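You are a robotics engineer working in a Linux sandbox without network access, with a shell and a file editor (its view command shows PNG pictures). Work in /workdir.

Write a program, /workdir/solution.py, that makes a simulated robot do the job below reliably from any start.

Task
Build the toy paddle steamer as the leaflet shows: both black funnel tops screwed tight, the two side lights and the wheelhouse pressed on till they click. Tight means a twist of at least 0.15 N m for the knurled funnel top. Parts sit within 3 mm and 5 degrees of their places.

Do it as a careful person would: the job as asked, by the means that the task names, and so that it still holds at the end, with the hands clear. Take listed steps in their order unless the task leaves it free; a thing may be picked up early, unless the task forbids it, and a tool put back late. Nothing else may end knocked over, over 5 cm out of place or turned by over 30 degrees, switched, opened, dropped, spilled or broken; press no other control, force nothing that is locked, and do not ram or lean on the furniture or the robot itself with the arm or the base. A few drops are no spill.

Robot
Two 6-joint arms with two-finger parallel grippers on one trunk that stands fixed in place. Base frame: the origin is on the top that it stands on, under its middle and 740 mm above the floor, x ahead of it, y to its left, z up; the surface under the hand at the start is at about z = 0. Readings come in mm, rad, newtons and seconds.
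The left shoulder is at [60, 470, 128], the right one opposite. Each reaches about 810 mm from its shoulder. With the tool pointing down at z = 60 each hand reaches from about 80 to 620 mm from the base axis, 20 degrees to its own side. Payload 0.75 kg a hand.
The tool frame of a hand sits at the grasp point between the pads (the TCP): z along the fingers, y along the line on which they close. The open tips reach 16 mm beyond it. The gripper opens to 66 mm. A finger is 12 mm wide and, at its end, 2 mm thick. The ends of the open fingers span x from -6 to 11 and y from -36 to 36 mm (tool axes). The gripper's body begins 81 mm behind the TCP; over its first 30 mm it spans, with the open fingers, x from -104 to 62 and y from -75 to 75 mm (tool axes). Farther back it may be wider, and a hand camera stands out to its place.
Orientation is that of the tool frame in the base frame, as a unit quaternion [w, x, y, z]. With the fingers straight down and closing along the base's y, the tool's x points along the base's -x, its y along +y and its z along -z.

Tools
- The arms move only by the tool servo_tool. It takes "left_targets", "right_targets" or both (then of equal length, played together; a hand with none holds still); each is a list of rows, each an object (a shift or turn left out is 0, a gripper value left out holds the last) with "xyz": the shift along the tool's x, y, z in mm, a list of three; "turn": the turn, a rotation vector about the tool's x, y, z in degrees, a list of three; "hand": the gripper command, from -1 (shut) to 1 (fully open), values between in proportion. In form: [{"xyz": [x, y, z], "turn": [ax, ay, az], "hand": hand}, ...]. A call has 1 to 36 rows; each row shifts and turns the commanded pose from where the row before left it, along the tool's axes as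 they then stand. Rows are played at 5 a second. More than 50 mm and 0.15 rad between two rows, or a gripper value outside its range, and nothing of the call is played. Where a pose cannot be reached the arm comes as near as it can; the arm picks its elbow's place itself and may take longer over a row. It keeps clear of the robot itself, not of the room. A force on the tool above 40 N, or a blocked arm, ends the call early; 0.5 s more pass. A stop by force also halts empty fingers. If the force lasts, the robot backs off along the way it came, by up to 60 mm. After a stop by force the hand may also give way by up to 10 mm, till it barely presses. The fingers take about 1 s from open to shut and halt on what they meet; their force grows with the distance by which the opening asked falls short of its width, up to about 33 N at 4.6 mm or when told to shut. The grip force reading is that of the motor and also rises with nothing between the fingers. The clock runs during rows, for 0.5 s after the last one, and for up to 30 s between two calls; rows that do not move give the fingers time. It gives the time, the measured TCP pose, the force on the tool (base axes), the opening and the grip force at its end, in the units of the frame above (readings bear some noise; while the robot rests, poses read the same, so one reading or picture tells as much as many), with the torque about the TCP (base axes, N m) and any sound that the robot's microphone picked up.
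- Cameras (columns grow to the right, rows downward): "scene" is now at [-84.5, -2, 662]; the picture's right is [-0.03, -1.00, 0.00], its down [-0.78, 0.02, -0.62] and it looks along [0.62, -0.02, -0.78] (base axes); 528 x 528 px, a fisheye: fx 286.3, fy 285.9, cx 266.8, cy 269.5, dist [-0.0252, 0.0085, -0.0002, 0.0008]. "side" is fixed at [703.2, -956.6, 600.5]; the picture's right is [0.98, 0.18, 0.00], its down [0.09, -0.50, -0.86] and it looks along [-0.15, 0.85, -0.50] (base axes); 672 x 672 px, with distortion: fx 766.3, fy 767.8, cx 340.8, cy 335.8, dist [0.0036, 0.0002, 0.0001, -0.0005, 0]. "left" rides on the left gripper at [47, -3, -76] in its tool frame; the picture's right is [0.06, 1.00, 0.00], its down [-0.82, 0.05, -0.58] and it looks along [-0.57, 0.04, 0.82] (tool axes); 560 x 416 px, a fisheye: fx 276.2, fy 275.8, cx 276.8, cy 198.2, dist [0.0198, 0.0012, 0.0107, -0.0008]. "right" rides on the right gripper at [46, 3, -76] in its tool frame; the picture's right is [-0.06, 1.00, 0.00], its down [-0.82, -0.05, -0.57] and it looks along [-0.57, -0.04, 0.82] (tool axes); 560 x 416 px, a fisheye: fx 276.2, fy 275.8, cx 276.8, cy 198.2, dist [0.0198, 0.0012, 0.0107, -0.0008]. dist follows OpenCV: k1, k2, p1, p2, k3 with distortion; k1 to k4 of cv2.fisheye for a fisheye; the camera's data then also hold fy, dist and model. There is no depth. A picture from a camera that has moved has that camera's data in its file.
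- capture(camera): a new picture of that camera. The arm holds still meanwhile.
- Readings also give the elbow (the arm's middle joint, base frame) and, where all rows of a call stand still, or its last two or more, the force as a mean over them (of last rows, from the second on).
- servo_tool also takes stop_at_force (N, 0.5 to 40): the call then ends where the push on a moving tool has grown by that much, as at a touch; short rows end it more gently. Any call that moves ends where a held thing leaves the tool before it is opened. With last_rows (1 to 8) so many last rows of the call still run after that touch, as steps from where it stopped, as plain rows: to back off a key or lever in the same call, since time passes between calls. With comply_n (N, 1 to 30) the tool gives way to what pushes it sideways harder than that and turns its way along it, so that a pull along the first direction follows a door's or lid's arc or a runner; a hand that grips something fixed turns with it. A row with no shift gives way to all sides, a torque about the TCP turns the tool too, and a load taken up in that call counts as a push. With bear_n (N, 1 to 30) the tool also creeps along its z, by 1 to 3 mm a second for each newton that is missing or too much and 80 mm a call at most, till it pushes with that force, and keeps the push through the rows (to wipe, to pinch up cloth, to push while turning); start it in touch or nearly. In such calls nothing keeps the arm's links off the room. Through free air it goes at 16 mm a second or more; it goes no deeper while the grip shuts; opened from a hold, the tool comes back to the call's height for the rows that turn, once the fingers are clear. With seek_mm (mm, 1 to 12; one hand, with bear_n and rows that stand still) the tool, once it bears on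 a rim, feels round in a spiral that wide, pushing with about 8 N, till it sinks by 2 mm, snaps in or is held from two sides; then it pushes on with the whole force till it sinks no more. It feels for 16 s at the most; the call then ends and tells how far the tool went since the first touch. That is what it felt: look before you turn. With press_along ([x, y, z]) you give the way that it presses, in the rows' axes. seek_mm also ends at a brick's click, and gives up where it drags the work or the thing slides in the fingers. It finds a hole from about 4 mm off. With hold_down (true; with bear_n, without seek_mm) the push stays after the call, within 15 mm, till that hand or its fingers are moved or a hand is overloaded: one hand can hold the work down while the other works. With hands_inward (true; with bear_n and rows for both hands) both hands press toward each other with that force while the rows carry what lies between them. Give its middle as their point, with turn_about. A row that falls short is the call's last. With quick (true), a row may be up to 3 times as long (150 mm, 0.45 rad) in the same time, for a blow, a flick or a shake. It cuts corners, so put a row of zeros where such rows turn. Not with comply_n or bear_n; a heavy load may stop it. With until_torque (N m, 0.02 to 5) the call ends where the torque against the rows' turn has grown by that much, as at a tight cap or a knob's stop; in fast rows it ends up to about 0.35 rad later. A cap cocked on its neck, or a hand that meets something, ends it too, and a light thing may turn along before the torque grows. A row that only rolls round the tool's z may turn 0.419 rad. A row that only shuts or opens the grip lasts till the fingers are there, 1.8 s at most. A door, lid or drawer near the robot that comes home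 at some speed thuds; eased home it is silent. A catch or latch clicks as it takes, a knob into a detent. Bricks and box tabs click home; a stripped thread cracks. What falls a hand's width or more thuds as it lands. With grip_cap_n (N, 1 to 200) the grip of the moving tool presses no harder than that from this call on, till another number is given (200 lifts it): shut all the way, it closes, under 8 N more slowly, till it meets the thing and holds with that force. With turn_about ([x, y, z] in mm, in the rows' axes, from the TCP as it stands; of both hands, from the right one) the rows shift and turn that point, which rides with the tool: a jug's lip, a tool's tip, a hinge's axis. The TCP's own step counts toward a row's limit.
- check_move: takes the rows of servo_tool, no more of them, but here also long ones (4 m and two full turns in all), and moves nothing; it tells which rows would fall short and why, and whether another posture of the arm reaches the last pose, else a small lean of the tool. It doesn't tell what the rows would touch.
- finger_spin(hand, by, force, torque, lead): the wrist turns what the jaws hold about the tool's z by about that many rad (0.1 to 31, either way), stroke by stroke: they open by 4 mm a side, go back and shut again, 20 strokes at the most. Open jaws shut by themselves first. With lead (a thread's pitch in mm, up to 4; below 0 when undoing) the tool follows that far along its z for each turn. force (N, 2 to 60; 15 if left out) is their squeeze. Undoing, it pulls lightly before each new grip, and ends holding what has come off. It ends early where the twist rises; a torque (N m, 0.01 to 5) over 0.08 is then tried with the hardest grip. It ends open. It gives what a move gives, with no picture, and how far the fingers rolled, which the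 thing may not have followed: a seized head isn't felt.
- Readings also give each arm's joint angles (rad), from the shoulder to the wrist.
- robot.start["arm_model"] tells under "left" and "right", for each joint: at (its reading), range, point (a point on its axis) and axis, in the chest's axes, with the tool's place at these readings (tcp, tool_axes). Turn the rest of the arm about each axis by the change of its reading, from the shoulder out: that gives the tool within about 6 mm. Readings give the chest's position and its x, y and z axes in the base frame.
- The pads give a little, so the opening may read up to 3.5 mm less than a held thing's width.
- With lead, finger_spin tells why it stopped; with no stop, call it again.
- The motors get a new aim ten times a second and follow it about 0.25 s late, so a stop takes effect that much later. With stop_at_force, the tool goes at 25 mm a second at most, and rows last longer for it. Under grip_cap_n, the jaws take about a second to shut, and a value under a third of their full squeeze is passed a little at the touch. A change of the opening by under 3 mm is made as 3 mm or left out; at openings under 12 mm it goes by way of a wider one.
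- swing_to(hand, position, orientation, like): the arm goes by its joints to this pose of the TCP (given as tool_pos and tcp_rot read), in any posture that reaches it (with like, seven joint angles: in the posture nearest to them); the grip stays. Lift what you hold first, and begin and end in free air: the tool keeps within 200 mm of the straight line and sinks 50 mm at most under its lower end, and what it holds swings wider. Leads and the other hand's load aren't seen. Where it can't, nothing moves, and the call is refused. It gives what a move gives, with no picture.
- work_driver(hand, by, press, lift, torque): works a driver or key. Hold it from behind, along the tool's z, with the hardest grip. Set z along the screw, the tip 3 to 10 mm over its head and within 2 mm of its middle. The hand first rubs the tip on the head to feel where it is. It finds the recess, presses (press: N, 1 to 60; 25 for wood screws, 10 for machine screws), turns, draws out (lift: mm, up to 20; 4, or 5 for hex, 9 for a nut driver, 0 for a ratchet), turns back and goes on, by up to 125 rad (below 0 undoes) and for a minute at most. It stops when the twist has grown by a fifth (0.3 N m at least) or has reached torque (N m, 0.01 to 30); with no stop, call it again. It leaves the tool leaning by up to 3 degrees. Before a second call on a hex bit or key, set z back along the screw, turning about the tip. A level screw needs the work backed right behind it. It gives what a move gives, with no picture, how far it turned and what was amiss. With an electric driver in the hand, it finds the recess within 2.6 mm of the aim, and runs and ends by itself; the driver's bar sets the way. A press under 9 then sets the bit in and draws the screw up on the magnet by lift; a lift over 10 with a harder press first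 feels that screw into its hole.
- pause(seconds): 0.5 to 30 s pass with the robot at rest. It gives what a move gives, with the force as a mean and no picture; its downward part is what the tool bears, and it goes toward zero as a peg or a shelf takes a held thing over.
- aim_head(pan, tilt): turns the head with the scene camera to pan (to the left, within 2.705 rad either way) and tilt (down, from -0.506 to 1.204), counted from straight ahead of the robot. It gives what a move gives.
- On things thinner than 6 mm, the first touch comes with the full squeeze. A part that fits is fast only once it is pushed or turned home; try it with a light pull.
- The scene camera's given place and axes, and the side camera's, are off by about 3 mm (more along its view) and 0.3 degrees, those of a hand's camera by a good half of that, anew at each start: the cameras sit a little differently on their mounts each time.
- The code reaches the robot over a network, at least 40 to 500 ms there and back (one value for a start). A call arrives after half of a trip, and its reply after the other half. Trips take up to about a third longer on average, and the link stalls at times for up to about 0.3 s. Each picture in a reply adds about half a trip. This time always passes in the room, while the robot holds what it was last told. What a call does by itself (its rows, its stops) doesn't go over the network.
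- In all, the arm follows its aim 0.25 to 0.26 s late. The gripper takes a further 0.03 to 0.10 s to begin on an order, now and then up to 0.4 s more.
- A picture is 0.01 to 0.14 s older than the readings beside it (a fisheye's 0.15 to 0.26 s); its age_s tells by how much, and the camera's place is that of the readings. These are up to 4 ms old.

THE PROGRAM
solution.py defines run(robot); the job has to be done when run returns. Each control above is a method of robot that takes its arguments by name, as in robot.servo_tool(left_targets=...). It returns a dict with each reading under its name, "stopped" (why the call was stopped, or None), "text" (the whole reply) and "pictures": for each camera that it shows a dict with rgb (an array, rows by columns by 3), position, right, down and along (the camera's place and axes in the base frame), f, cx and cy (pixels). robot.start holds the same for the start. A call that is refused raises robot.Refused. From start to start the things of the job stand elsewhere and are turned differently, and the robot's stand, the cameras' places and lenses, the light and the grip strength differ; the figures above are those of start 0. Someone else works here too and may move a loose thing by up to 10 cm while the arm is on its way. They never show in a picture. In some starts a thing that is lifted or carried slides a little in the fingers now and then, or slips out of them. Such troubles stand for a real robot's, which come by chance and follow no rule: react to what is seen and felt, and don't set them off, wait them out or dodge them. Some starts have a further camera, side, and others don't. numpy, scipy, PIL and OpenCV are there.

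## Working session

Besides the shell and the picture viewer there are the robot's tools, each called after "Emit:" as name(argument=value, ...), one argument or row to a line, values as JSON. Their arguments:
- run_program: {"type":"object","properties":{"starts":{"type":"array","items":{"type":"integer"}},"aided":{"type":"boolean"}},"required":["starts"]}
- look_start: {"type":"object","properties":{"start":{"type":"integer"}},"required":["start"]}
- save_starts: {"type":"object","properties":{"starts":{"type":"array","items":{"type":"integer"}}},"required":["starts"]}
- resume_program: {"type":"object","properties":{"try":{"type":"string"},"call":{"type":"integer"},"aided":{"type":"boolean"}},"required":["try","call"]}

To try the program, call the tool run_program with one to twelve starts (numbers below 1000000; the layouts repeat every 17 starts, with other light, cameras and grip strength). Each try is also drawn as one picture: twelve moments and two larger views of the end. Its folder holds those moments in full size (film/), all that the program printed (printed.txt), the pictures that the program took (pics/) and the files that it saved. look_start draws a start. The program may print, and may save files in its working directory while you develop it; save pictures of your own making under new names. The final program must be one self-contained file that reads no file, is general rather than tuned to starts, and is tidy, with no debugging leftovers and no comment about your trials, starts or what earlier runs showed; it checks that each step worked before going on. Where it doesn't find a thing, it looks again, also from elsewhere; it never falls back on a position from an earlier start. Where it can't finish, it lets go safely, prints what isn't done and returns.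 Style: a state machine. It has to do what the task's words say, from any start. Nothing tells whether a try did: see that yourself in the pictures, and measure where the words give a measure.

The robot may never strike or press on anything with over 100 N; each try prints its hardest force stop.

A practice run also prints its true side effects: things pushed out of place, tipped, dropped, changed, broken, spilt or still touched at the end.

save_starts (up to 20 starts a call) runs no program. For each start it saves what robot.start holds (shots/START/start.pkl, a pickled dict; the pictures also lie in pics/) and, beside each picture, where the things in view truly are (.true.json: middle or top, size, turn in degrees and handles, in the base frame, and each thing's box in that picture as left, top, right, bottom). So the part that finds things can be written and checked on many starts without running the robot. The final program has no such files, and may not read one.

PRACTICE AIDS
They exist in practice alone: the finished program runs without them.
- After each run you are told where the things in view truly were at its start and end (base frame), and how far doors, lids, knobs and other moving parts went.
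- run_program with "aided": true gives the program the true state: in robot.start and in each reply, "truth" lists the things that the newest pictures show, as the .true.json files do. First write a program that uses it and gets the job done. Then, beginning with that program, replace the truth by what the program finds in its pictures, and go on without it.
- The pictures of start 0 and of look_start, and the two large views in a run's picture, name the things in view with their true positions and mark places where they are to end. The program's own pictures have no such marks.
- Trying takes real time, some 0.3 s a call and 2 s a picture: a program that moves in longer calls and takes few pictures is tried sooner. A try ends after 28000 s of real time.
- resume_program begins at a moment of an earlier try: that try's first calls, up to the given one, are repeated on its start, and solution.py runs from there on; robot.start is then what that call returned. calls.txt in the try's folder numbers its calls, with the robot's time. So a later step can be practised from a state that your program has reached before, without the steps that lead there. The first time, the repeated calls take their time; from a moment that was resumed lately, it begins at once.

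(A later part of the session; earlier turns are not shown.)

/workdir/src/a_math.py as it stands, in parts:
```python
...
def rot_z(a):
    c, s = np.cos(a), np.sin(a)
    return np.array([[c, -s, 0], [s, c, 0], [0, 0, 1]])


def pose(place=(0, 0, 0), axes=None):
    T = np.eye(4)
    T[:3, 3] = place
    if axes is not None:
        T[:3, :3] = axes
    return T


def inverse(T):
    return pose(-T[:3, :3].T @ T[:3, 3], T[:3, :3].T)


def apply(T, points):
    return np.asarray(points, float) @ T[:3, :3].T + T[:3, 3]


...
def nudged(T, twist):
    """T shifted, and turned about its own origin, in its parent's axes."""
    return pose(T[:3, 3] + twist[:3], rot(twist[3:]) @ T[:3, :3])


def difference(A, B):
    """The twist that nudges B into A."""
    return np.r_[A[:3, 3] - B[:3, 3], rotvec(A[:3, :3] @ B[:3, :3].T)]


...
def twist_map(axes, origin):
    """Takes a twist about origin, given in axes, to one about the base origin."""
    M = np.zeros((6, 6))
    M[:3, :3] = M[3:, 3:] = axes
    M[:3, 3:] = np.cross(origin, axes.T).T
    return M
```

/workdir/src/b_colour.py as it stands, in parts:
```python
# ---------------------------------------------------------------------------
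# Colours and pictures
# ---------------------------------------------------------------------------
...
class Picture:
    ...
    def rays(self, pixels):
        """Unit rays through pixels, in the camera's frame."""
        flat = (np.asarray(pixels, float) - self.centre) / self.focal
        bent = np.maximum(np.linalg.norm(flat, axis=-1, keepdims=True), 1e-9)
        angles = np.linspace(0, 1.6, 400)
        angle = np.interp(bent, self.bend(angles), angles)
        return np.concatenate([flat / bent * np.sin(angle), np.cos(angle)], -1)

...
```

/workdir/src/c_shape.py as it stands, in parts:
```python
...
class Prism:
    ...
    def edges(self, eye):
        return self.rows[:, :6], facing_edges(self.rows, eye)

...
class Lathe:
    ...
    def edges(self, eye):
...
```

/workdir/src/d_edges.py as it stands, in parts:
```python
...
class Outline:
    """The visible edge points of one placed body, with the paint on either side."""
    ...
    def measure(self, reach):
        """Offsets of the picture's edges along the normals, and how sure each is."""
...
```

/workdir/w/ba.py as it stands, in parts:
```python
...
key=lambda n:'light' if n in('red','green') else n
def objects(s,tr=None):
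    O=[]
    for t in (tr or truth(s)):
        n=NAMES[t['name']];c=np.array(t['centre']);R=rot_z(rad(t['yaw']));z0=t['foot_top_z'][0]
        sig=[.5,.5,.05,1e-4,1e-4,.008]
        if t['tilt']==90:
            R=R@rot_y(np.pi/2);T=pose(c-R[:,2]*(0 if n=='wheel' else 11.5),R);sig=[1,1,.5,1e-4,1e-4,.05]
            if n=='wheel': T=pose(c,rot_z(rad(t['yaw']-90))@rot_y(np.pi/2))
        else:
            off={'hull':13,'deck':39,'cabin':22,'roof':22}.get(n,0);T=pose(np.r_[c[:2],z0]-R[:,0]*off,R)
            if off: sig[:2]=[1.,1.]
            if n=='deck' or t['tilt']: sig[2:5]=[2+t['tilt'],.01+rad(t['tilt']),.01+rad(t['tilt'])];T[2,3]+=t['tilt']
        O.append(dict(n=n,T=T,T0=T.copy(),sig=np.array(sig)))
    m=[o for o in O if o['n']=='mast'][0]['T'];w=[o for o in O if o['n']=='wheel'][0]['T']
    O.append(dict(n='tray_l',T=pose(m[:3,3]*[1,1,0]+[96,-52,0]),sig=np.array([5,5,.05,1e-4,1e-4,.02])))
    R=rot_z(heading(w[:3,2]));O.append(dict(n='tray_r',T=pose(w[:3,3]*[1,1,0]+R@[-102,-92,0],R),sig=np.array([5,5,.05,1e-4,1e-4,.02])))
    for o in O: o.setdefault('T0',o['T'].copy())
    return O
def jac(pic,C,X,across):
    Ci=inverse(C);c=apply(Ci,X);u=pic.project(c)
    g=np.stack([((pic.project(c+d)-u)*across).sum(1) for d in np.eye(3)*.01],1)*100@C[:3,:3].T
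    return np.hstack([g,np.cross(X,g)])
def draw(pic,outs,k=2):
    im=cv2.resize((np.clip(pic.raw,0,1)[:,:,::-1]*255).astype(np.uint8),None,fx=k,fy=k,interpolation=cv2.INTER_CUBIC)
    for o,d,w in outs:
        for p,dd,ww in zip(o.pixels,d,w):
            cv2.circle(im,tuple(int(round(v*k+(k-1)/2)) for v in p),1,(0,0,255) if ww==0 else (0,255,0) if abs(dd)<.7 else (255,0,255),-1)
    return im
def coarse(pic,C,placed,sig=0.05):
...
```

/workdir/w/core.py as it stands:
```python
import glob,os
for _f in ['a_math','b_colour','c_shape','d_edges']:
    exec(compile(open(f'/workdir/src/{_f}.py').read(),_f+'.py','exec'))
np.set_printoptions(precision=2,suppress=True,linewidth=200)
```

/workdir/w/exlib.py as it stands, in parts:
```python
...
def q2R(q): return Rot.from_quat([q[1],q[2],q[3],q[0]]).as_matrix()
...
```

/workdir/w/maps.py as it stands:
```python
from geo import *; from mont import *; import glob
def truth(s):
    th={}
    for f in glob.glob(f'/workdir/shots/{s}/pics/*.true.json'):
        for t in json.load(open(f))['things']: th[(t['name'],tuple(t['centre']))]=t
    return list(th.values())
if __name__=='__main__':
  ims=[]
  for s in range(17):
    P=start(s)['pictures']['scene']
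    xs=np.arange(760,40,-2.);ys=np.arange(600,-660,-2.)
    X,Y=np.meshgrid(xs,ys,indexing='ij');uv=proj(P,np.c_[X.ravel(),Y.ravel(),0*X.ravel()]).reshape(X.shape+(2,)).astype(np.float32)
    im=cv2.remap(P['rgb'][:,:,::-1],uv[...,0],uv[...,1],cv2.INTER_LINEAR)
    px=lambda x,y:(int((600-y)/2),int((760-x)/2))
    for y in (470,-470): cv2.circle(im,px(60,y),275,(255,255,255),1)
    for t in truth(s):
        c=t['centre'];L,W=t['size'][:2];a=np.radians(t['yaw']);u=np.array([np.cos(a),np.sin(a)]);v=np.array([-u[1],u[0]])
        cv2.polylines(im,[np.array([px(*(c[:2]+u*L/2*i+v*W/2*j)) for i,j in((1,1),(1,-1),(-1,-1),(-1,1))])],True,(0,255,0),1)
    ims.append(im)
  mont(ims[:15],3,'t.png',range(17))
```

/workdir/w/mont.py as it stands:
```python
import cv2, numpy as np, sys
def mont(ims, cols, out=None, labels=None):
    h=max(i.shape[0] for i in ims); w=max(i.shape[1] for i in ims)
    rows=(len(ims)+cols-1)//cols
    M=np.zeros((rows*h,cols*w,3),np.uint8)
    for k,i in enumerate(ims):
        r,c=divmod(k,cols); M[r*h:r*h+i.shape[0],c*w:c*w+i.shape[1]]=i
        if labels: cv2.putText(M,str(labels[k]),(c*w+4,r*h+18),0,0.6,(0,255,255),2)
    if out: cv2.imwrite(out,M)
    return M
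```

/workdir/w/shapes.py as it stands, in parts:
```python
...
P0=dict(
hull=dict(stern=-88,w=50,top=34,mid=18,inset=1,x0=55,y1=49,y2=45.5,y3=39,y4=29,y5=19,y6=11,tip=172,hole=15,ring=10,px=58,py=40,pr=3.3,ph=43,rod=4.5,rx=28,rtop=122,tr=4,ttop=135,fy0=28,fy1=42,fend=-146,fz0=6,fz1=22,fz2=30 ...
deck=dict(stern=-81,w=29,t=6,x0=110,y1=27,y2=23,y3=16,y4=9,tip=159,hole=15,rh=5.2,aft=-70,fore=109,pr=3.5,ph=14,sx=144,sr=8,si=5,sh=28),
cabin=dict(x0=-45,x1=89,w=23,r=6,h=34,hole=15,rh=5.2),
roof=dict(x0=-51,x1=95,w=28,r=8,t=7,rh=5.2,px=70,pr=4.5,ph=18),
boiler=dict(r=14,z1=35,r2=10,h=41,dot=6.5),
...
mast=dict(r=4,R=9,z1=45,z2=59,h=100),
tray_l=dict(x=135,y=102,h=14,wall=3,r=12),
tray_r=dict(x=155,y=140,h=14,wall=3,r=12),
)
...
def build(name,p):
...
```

View /workdir/w/t.png

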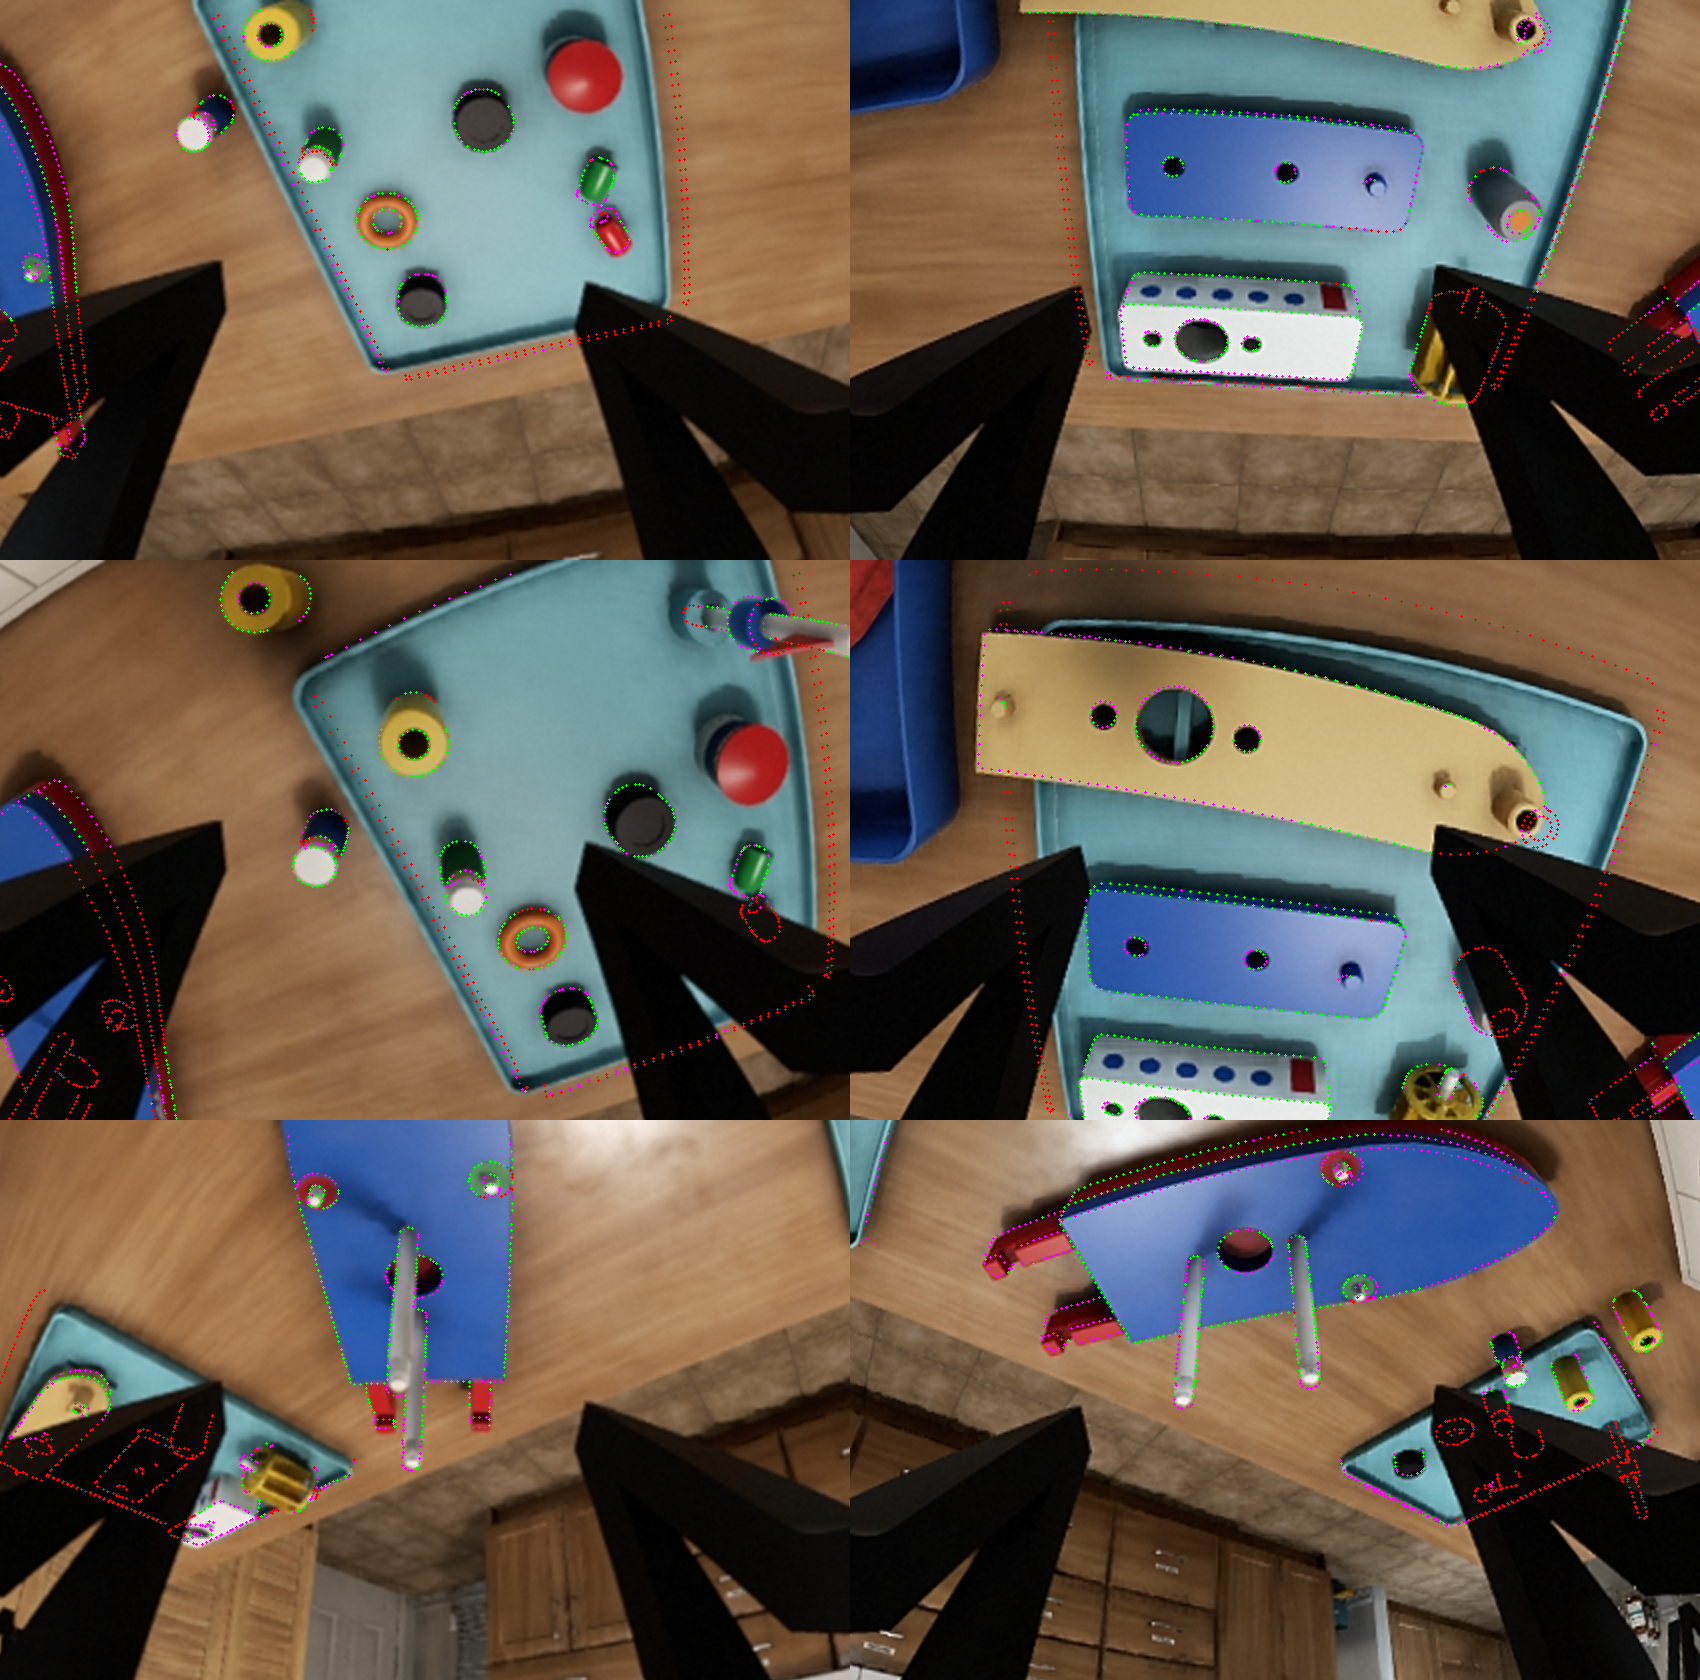

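```bash
cd /workdir/w; sed -i 's/tray_r=dict(x=155,y=140/tray_r=dict(x=143,y=135/; s/tray_l=dict(x=135,y=102/tray_l=dict(x=133,y=102/' shapes.py; sed -i 's/\[96,-52,0\]/[92,-60,0]/; s/R@\[-102,-92,0\]/R@[-95,-88,0]/' ba.py
cat >> ba.py <<'E'
def find_house(O,views):
    best=None
    for v in views:
        if v['cam']!='left': continue
        pic=v['pic'];n,lab,st,cen=cv2.connectedComponentsWithStats((pic.match[RED]>.5).astype(np.uint8))
        for i in range(1,n):
            d=v['C'][:3,:3]@pic.rays(cen[i]);t=(33-v['C'][2,3])/d[2];X=v['C'][:3,3]+t*d
            a=st[i,4]*(t/276)**2/abs(d[2])
            if t>0 and 800<a<1400 and X[1]>100 and st[i,1]>0 and (best is None or t<best[0]): best=(t,X)
    if best:
        tr=[o for o in O if o['n']=='tray_l'][0]['T'];z=4 if abs(best[1][1]-tr[1,3])<100 else 0
        T=pose([*best[1][:2],z]);O.append(dict(n='house',T=T,T0=T.copy(),sig=np.array([5,5,.05,1e-4,1e-4,1e-4])))
def adjust(scenes,free,reach,PAR,prior=1.0):
    idx=0
    for sc in scenes:
        for x in sc['O']+sc['V']: x['i']=idx;idx+=6
    pi={}
    for n,k in free: pi[n,k]=idx;idx+=1
    A=np.zeros((idx,idx));b=np.zeros(idx);res={}
    SH={n:build(n,PAR[key(n)]) for n in set(o['n'] for sc in scenes for o in sc['O'])}
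    SD={n:{k:build(n,{**PAR[key(n)],k:PAR[key(n)][k]+1e-4}) for m,k in free if m==key(n)} for n in SH}
    pts=lambda S,eye:np.vstack([s.edges(eye)[0][:,:3] for s in S])
    for sc in scenes:
        placed=[(SH[o['n']],o['T']) for o in sc['O']]
        for o in sc['O']:
            I=slice(o['i'],o['i']+6);w=1/o['sig']**2;A[I,I]+=np.diag(w);b[I]+=w*difference(o['T0'],o['T'])
        for v in sc['V']:
            pic,C=v['pic'],v['C'];I=slice(v['i'],v['i']+6);w=1/np.array([20,20,20,.1,.1,.1])**2;A[I,I]+=np.diag(w);b[I]+=w*difference(pic.read_pose,C);v['outs']=[]
            for k,o in enumerate(sc['O']):
                if o['n'] in v.get('skip',()): continue
                ol=Outline(pic,C,placed,k)
                if len(ol)<6: continue
                r=reach*(2 if o['n'][:4]=='tray' and reach>2.5 else 1);d,s=ol.measure(r);v['outs'].append((ol,d,s))
                if (s>0).sum()<6: continue
                w=s/(1+(d/(r*.3))**2)**2/.7**2
                X=apply(o['T'],ol.points);J=jac(pic,C,X,ol.across);eye=apply(inverse(o['T']),C[:3,3])
                cols=list(range(o['i'],o['i']+6))+list(range(v['i'],v['i']+6));H=[J@twist_map(np.eye(3),o['T'][:3,3]),-J@twist_map(np.eye(3),C[:3,3])]
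                p0=pts(SH[o['n']],eye)
                for kk,S in SD[o['n']].items():
                    p1=pts(S,eye)
                    if p1.shape!=p0.shape: continue
                    H.append((J[:,:3]*(((p1-p0)[ol.index]*1e4)@o['T'][:3,:3].T)).sum(1)[:,None]);cols.append(pi[key(o['n']),kk])
                H=np.hstack(H);A[np.ix_(cols,cols)]+=H.T@(H*w[:,None]);b[cols]+=H.T@(w*d)
                res.setdefault(o['n'],[]).append(d[s>0])
    for (n,k),i in pi.items(): A[i,i]+=1/prior**2;b[i]+=(P0[n][k]-PAR[n][k])/prior**2
    Cov=np.linalg.inv(A);x=Cov@b
    for sc in scenes:
        for o in sc['O']: o['T']=nudged(o['T'],x[o['i']:o['i']+6])
        for v in sc['V']: v['C']=nudged(v['C'],x[v['i']:v['i']+6]);v['cov']=Cov[v['i']:v['i']+6,v['i']:v['i']+6]
    for (n,k),i in pi.items(): PAR[n][k]=float(PAR[n][k]+x[i])
    return {n:round(float(np.median(np.abs(np.concatenate(r))))*1.48,2) for n,r in res.items()}
class Lite(Picture):
    def balance(self,gain):
        super().balance(gain);self.match=self.match.astype(np.float16)
def load(run,s,PAR):
    L=pickle.load(open(f'../runs/{run}/log.pkl','rb'));O=objects(s);V=[]
    placed=[(build(o['n'],PAR[key(o['n'])]),o['T']) for o in O];last=None
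    for l in L:
        if l[0]!='capture': last=l[2];continue
        c=l[1]['camera']
        if c=='scene': continue
        pic=Lite(l[2]['pictures'][c]);V.append(dict(pic=pic,C=coarse(pic,pic.read_pose,placed),cam=c,read={k:v for k,v in last.items() if k!='pictures'}))
    find_house(O,V)
    return dict(O=O,V=V)
E
cat > t3.py <<'E'
from ba import *
import copy
PAR=copy.deepcopy(P0)
sc=[load(f'004_start{s}',s,PAR) for s in (0,3,6,9)]
for v in sc[3]['V']: v['skip']=('deck',)
fixed={('hull','w'),('hull','rx'),('hull','x0'),('deck','x0'),('mast','h'),('top','c'),('funnel','c'),('tray_l','r'),('tray_r','r'),('tray_l','wall'),('tray_r','wall')}
free=[(n,k) for n in PAR for k in PAR[n] if (n,k) not in fixed]
for r,f in [(5,0),(4,1),(3,1),(3,1),(2,1),(2,1),(2,1)]:
    print(adjust(sc,free if f else [],r,PAR,1.5),flush=True)
for n in PAR: print(n,' '.join(f'{k}={v:.1f}' for k,v in PAR[n].items()))
json.dump(PAR,open('par.json','w'))
pickle.dump([dict(O=s['O'],V=[dict(C=v['C'],read=v['read'],cam=v['cam'],C0=v['pic'].read_pose,cov=v['cov']) for v in s['V']]) for s in sc],open('ba1.pkl','wb'))
mont([draw(v['pic'],v['outs'])[:500,150:1000] for v in [sc[2]['V'][i] for i in (2,3,6,13,17,21)]],2,'t.png')
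E
time python3 t3.py
```

```text
{'hull': 1.13, 'wheel': 1.24, 'cabin': 1.13, 'funnel': 0.85, 'ring': 0.68, 'captain': 0.85, 'sailor': 0.89, 'top': 0.9, 'red': 1.92, 'green': 2.33, 'tray_l': 2.04, 'house': 2.64, 'boiler': 1.05, 'deck': 1.51, 'roof': 0.84, 'tray_r': 1.69, 'mast': 1.09}
{'hull': 0.91, 'wheel': 1.1, 'cabin': 0.66, 'funnel': 0.66, 'ring': 0.72, 'captain': 0.6, 'sailor': 0.71, 'top': 0.53, 'red': 1.52, 'green': 1.56, 'tray_l': 0.74, 'house': 1.32, 'boiler': 0.76, 'deck': 0.97, 'roof': 0.6, 'tray_r': 1.19, 'mast': 0.86}
{'hull': 0.38, 'wheel': 0.61, 'cabin': 0.29, 'funnel': 0.44, 'ring': 0.26, 'captain': 0.4, 'sailor': 0.43, 'top': 0.37, 'red': 1.21, 'green': 1.14, 'tray_l': 0.44, 'tray_r': 0.62, 'house': 0.66, 'boiler': 0.34, 'deck': 0.43, 'roof': 0.31, 'mast': 0.57}
{'hull': 0.3, 'wheel': 0.58, 'cabin': 0.25, 'funnel': 0.42, 'ring': 0.24, 'captain': 0.35, 'sailor': 0.37, 'top': 0.34, 'red': 1.18, 'green': 0.98, 'tray_l': 0.4, 'house': 0.46, 'boiler': 0.3, 'deck': 0.37, 'roof': 0.28, 'tray_r': 0.5, 'mast': 0.48}
{'hull': 0.28, 'wheel': 0.55, 'cabin': 0.24, 'funnel': 0.4, 'ring': 0.24, 'captain': 0.34, 'sailor': 0.34, 'top': 0.33, 'red': 0.9, 'green': 0.84, 'tray_l': 0.35, 'house': 0.39, 'boiler': 0.29, 'deck': 0.29, 'roof': 0.26, 'tray_r': 0.41, 'mast': 0.42}
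{'hull': 0.27, 'wheel': 0.52, 'cabin': 0.21, 'funnel': 0.4, 'ring': 0.23, 'captain': 0.33, 'sailor': 0.32, 'top': 0.33, 'red': 0.9, 'green': 0.81, 'tray_l': 0.32, 'house': 0.39, 'boiler': 0.3, 'deck': 0.23, 'roof': 0.24, 'tray_r': 0.37, 'mast': 0.42}
{'hull': 0.26, 'wheel': 0.51, 'cabin': 0.21, 'funnel': 0.39, 'ring': 0.22, 'captain': 0.32, 'sailor': 0.31, 'top': 0.33, 'red': 0.87, 'green': 0.76, 'tray_l': 0.31, 'tray_r': 0.34, 'house': 0.38, 'boiler': 0.3, 'deck': 0.19, 'roof': 0.24, 'mast': 0.43}
hull stern=-88.1 w=50.0 top=33.0 mid=20.4 inset=1.0 x0=55.0 y1=49.9 y2=48.0 y3=42.7 y4=33.1 y5=23.3 y6=16.3 tip=174.8 hole=14.6 ring=9.3 px=57.0 py=40.1 pr=3.1 ph=42.1 rod=4.6 rx=28.0 rtop=123.1 tr=4.0 ttop=134.2 fy0=28.4 fy1=41.6 fend=-143.0 fz0=8.2 fz1=22.0 fz2=32.5 n0=-134.5 n1=-123.0
deck stern=-82.2 w=29.2 t=8.0 x0=110.0 y1=27.9 y2=23.8 y3=16.6 y4=9.8 tip=158.8 hole=14.8 rh=4.8 aft=-69.1 fore=108.1 pr=3.0 ph=15.7 sx=139.3 sr=7.6 si=4.3 sh=27.4
cabin x0=-46.2 x1=88.1 w=23.3 r=6.0 h=33.7 hole=14.8 rh=4.9
roof x0=-52.0 x1=94.1 w=28.0 r=7.7 t=7.3 rh=5.0 px=72.0 pr=3.8 ph=17.3
boiler r=13.7 z1=35.5 r2=10.8 h=40.8 dot=6.1
wheel r=23.1 l=24.7 ar=4.1 al=40.9
funnel r=11.9 h=39.5 c=1.0 bore=5.0
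top r=14.2 h=15.1 c=1.0
light r=7.6 bore=3.8 z1=15.2 r2=7.5 z2=19.3 r3=6.3 h=21.2
ring R=12.7 r=4.5
house r=16.4 z1=11.7 z2=21.6 z3=24.2 R=17.4 z4=25.4 r5=8.3 h=29.0
captain r=9.2 z1=14.5 rn=7.2 z2=23.6 rh=7.9 z3=31.8 rc=8.2 rt=8.4 h=37.3
sailor r=9.2 z1=14.2 rn=7.3 z2=24.1 rh=8.3 z3=32.4 rc=8.5 rt=6.6 h=37.7
mast r=4.0 R=8.8 z1=45.5 z2=57.7 h=100.0
tray_l x=130.3 y=100.2 h=13.2 wall=3.0 r=12.0
tray_r x=145.1 y=133.2 h=13.0 wall=3.0 r=12.0
real	1m55.914s
user	1m56.519s
sys	0m1.370s
```

View /workdir/w/t.png

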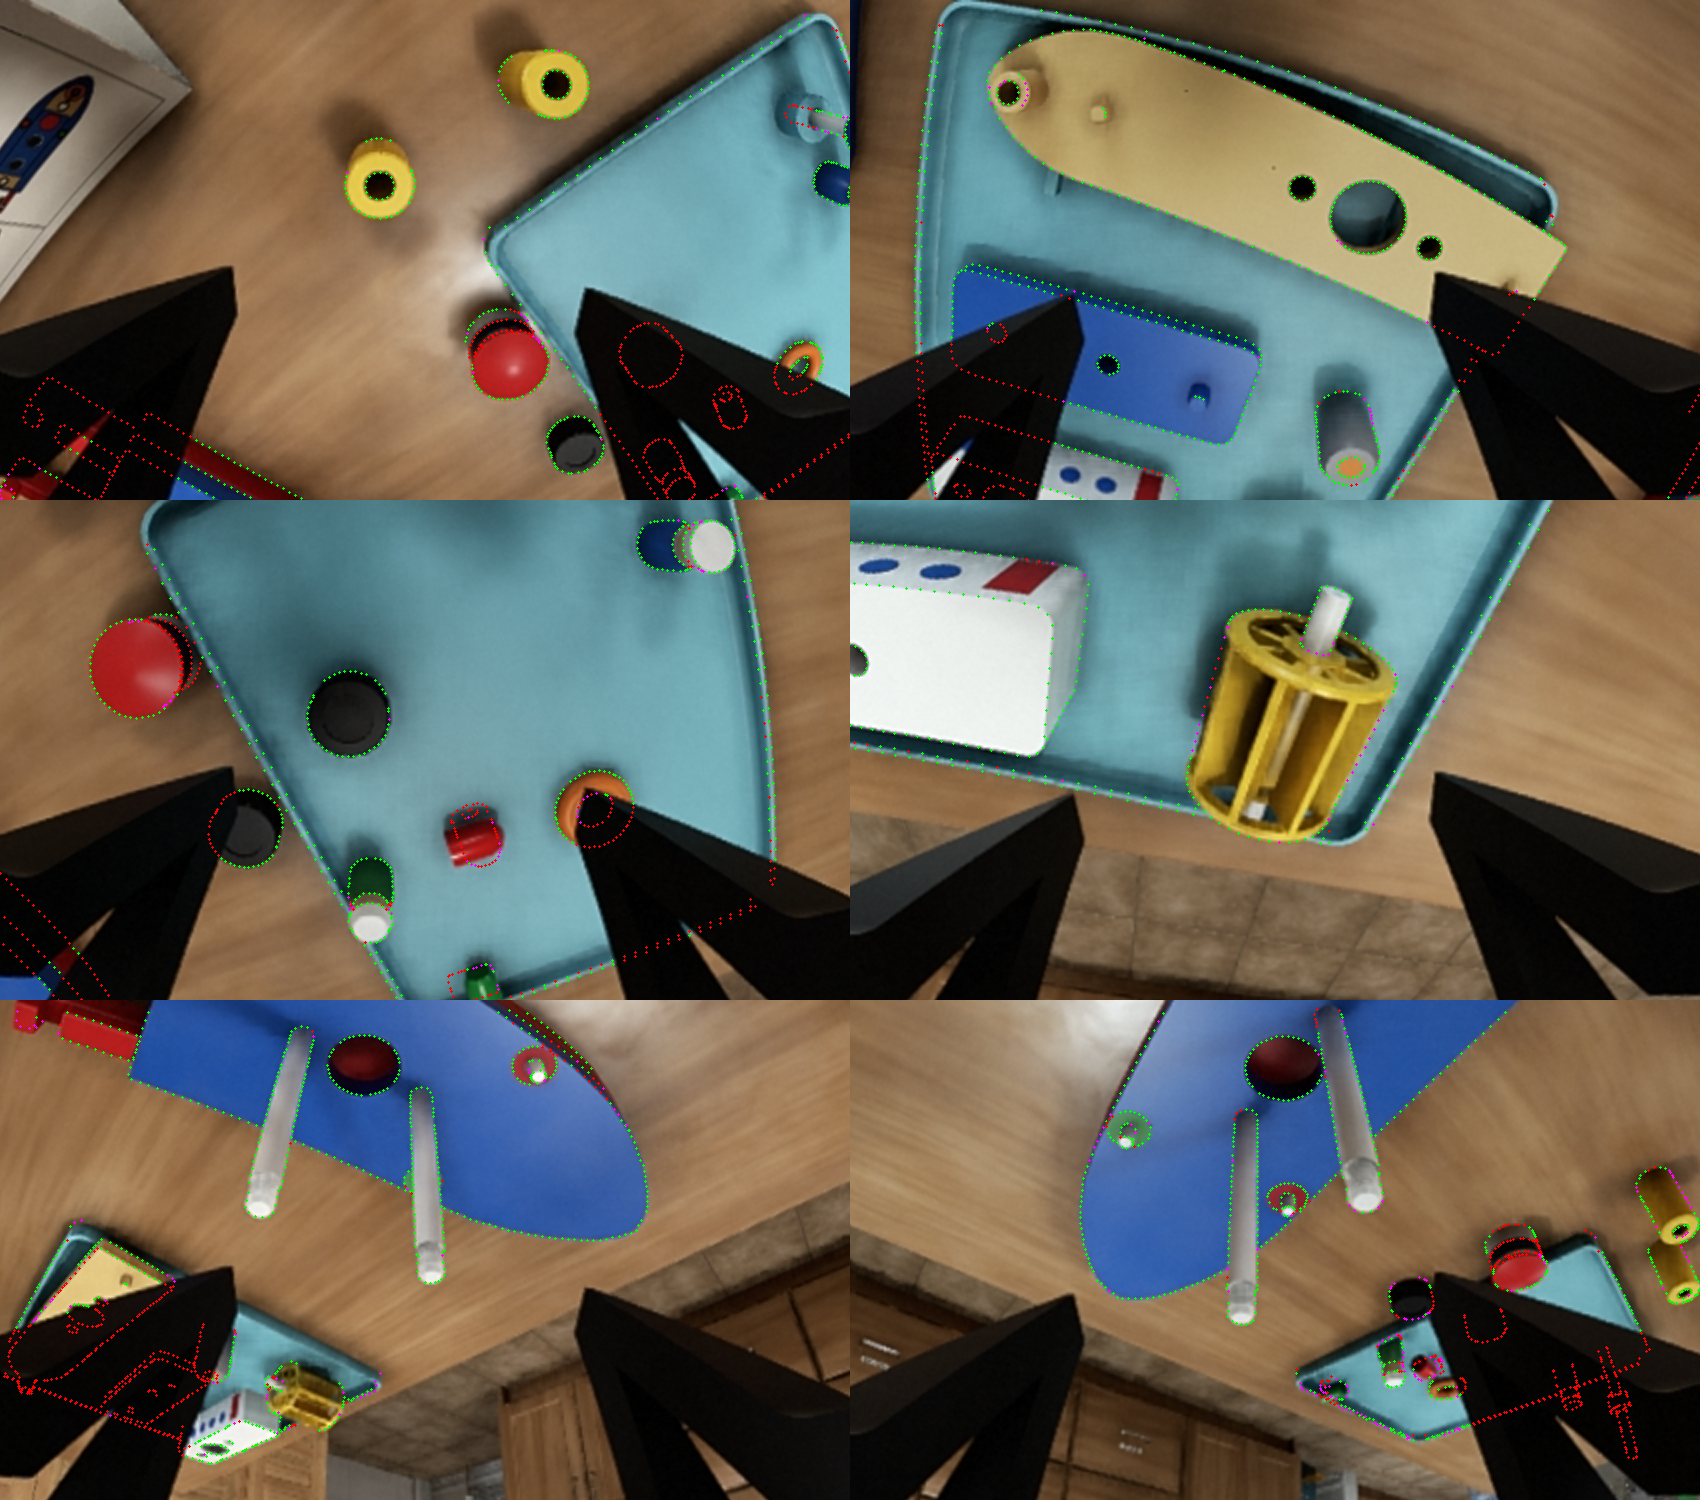

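```bash
cd /workdir/w; cat > t4.py <<'E'
from core import *
import pickle
from exlib import fk,ik,q2R,SH
sc=pickle.load(open('ba1.pkl','rb'))
def joints(h,r): return np.array(r[h+'_joint angles'])[[0,1,3,4,5,6]]*([1]*6 if h=='right' else [-1,1,1,-1,1,-1])
def axes(h,a):
    R=np.eye(3);p=SH[h].copy();out=[]
    for j,(ax,nxt) in enumerate([(2,(0,0,0)),(1,(59.5,0,300)),(1,(0,0,300)),(2,(0,0,0)),(1,(0,0,0)),(2,(0,0,199.8))]):
        out.append((p.copy(),R[:,ax].copy()));R=R@(rot_z if ax==2 else rot_y)(a[j]);p=p+R@nxt
    return out,pose(p,R)
for s in sc:
  for h in ('left','right'):
    print(h)
    for v in s['V']:
        if v['cam']!=h: continue
        a=joints(h,v['read']);ax,T=axes(h,a);T=pose(v['read'][h+'_tool_pos'],q2R(v['read'][h+'_tcp_rot']))
        Tt=v['C']@inverse(v['C0'])@T;d=difference(Tt,T);Rz=rot_z(a[0])
        print('  ',a,'dp',Rz.T@d[:3],'dr',np.degrees(Rz.T@d[3:]),'tool',np.degrees(T[:3,:3].T@d[3:]),np.round(np.sqrt(np.diag(v['cov'])[:3].sum()),2))
  if s is sc[1]: break
E
python3 t4.py
```

```text
left
   [-0.41  0.33  1.17  0.02  1.5  -0.01] dp [ 2.12 -2.01 -0.52] dr [-2.34 -0.95  0.91] tool [ 2.18 -0.9  -1.27] 0.65
   [-0.55  0.38  1.29  0.02  1.48 -0.01] dp [ 3.06 -2.12 -0.24] dr [-2.2  -1.15  1.52] tool [ 2.22 -1.1  -1.53] 0.43
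   [-0.6   0.6   1.02  0.02  1.55 -0.01] dp [ 1.55 -1.73 -2.89] dr [-2.04 -1.02  1.3 ] tool [ 2.08 -0.98 -1.27] 0.4
   [-0.38  0.76  0.77  0.02  1.43 -0.  ] dp [ 0.61 -0.4  -1.29] dr [-2.32 -1.02  1.08] tool [ 2.09 -1.   -1.5 ] 0.65
   [-0.42  0.6   1.09  0.02  1.31 -0.  ] dp [ 2.68 -0.97 -0.94] dr [-2.31 -1.06  1.5 ] tool [ 2.08 -1.02 -1.83] 0.36
   [-0.2   0.59  1.08  0.02  1.32 -0.01] dp [ 2.05  0.31 -0.4 ] dr [-2.48 -0.95  1.35] tool [ 2.26 -0.91 -1.72] 0.86
   [-0.21  0.48  1.27  0.02  1.25 -0.01] dp [ 2.82  0.26 -0.55] dr [-2.48 -1.04  1.6 ] tool [ 2.22 -1.   -1.96] 0.67
   [-0.28  0.24  1.55  0.02  1.37 -0.01] dp [ 3.39 -1.64 -0.81] dr [-2.29 -1.31  1.72] tool [ 2.32 -1.27 -1.72] 0.47
   [-0.82  0.47  1.    0.02  1.19 -0.  ] dp [ 0.89 -3.07 -1.86] dr [-2.06 -0.82  0.94] tool [ 1.38 -0.79 -1.81] 0.63
   [-0.82  0.75  0.7   0.02  1.21 -0.  ] dp [ 0.62 -1.87 -0.68] dr [-2.08 -0.99  0.86] tool [ 1.43 -0.96 -1.75] 0.46
   [-0.96  0.68  0.94  0.44  1.   -0.7 ] dp [ 0.44 -1.38 -3.92] dr [-2.23 -0.94  0.69] tool [ 1.47  0.45 -1.99] 0.46
   [-0.68  0.67  0.95 -0.39  1.    0.69] dp [3.28 1.01 2.66] dr [-1.96 -1.12  2.11] tool [-0.4  -2.01 -2.32] 0.41
right
   [ 0.13  0.15  1.43  0.02  1.4  -0.01] dp [ 0.83 -1.62 -0.34] dr [-1.78  1.83 -1.12] tool [1.93 1.83 0.85] 0.79
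   [ 0.17  0.1   1.69  0.02  1.36 -0.01] dp [ 1.21 -2.43  0.55] dr [-2.04  1.85 -0.72] tool [2.02 1.85 0.77] 0.63
   [0.18 0.13 1.8  0.02 1.2  1.2 ] dp [ 0.14 -2.52  0.17] dr [-2.01  1.59 -0.43] tool [ 2.19 -1.32  0.44] 0.66
   [0.15 0.44 1.36 0.02 1.35 1.21] dp [-0.33 -1.52  0.06] dr [-2.05  1.61 -0.72] tool [ 2.21 -1.36  0.75] 0.56
   [0.1  0.62 1.06 0.02 1.29 1.21] dp [-0.84 -0.25 -0.83] dr [-1.64  1.58 -0.92] tool [ 2.08 -1.12  0.67] 0.67
   [0.1  0.63 1.05 0.02 1.29 0.  ] dp [ 0.36 -0.41 -0.68] dr [-1.78  1.84 -0.98] tool [1.92 1.82 0.7 ] 0.67
   [ 0.32  0.65  1.02  0.02  1.22 -0.  ] dp [-0.55 -0.91 -1.52] dr [-1.67  1.86 -0.99] tool [1.86 1.85 0.57] 0.56
   [ 0.38  0.51  1.28  0.02  1.27 -0.01] dp [ 0.77 -2.48 -0.63] dr [-1.88  1.86 -0.72] tool [1.93 1.85 0.6 ] 0.51
   [ 0.76  0.31  1.18  0.01  1.13 -0.01] dp [-2.33 -3.83 -3.63] dr [-1.14  1.83 -1.03] tool [1.5  1.83 0.35] 0.59
   [ 0.76  0.56  0.95  0.01  1.11 -0.01] dp [-2.2  -3.19 -3.49] dr [-1.11  1.85 -0.99] tool [1.45 1.85 0.33] 0.46
   [ 0.62  0.51  1.17  0.46  0.92 -0.75] dp [-0.66 -0.9  -5.92] dr [-1.14  2.47  0.12] tool [-0.36  2.7   0.18] 0.44
   [ 0.92  0.51  1.17 -0.45  0.93  0.75] dp [-0.22 -2.88 -1.32] dr [-1.08  0.62 -1.11] tool [ 1.66 -0.07  0.09] 0.42
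left
   [-0.4   0.34  1.14  0.02  1.5  -0.  ] dp [-0.33 -3.52  1.97] dr [-4.48 -1.61  4.04] tool [ 3.81 -1.52 -4.71] 0.64
   [-0.53  0.32  1.42  0.02  1.43 -0.01] dp [ 1.57 -4.79  1.65] dr [-3.6  -1.89  5.15] tool [ 3.73 -1.77 -5.1 ] 0.4
   [-0.47  0.74  0.76  0.02  1.6  -0.  ] dp [-0.14 -2.8   0.75] dr [-4.04 -1.73  4.25] tool [ 3.85 -1.64 -4.46] 0.38
   [-0.52  0.58  1.09  0.02  1.5  -0.  ] dp [ 0.95 -4.09  0.86] dr [-3.75 -1.75  4.97] tool [ 3.91 -1.66 -4.88] 0.37
   [-0.19  0.71  0.85  0.02  1.43 -0.01] dp [-0.28 -0.86  2.68] dr [-4.57 -1.84  4.41] tool [ 3.86 -1.74 -5.08] 0.71
   [-0.39  0.81  0.7   0.02  1.42  0.  ] dp [-0.17 -1.13  2.84] dr [-4.62 -1.94  4.23] tool [ 3.6  -1.85 -5.16] 0.51
   [-0.51  0.81  0.68  0.02  1.5   0.  ] dp [ 0.19 -2.01  2.1 ] dr [-4.34 -1.89  4.24] tool [ 3.64 -1.83 -4.88] 0.39
   [-0.28  0.24  1.54  0.02  1.38 -0.01] dp [ 2.32 -3.93  2.05] dr [-3.88 -1.9   5.33] tool [ 4.01 -1.8  -5.26] 0.49
   [-0.83  0.53  0.87  0.02  1.25 -0.  ] dp [-2.04 -3.66  2.12] dr [-5.07 -1.67  3.43] tool [ 2.87 -1.59 -5.43] 0.55
   [-0.83  0.72  0.75  0.02  1.11 -0.  ] dp [-1.75 -1.76  2.91] dr [-5.37 -1.71  3.62] tool [ 2.66 -1.62 -5.93] 0.42
   [-0.96  0.72  0.82  0.42  1.06 -0.67] dp [-1.1  -3.33 -1.6 ] dr [-5.34 -2.75  2.77] tool [ 2.92  0.64 -5.9 ] 0.42
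   [-0.69  0.72  0.83 -0.38  1.05  0.66] dp [-0.71  4.05  7.23] dr [-5.15 -0.69  4.65] tool [ 0.37 -3.31 -6.13] 0.38
right
   [ 0.05  0.21  1.35  0.02  1.42 -0.01] dp [ 1.72 -0.55 -4.  ] dr [0.08 1.35 0.9 ] tool [-0.22  1.37 -0.84] 0.87
   [ 0.29 -0.08  1.91  0.02  1.32 -0.01] dp [ 1.19 -2.08 -3.42] dr [0.15 1.46 0.89] tool [-0.15  1.48 -0.86] 0.69
   [ 0.29 -0.05  2.02  0.02  1.16  1.2 ] dp [-0.65 -3.32 -3.51] dr [0.01 1.42 0.88] tool [ 1.34  0.53 -0.85] 0.64
   [0.07 0.49 1.27 0.02 1.38 1.22] dp [-0.53 -1.97 -2.45] dr [0.09 1.39 0.89] tool [ 1.29  0.57 -0.86] 0.64
   [0.12 0.68 0.96 0.02 1.34 1.22] dp [ 0.48 -2.3  -3.52] dr [0.05 1.39 0.94] tool [ 1.25  0.67 -0.89] 0.7
   [0.12 0.69 0.95 0.02 1.34 0.  ] dp [ 1.92 -1.16 -3.38] dr [-0.05  1.44  0.84] tool [-0.07  1.46 -0.8 ] 0.63
   [0.34 0.75 0.85 0.02 1.29 0.  ] dp [ 1.99 -2.85 -3.75] dr [-0.12  1.46  0.83] tool [-0.08  1.47 -0.81] 0.54
   [ 0.4   0.59  1.15  0.01  1.33 -0.  ] dp [ 1.16 -2.93 -3.46] dr [0.02 1.46 0.83] tool [-0.08  1.48 -0.81] 0.46
   [ 0.74  0.28  1.24  0.01  1.11 -0.01] dp [-1.   -4.68 -5.89] dr [-0.47  1.52  0.77] tool [ 0.03  1.53 -0.88] 0.6
   [ 0.74  0.52  1.04  0.01  1.07 -0.01] dp [-0.07 -5.02 -5.89] dr [-0.37  1.52  0.82] tool [-0.08  1.52 -0.88] 0.48
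   [ 0.6   0.48  1.22  0.47  0.91 -0.77] dp [ 1.67 -2.72 -5.05] dr [-0.47  1.1   1.11] tool [-0.87  1.19 -0.72] 0.44
   [ 0.89  0.48  1.22 -0.45  0.91  0.76] dp [-0.7  -6.51 -6.11] dr [-0.35  1.68  0.47] tool [ 0.65  1.21 -1.12] 0.46
```

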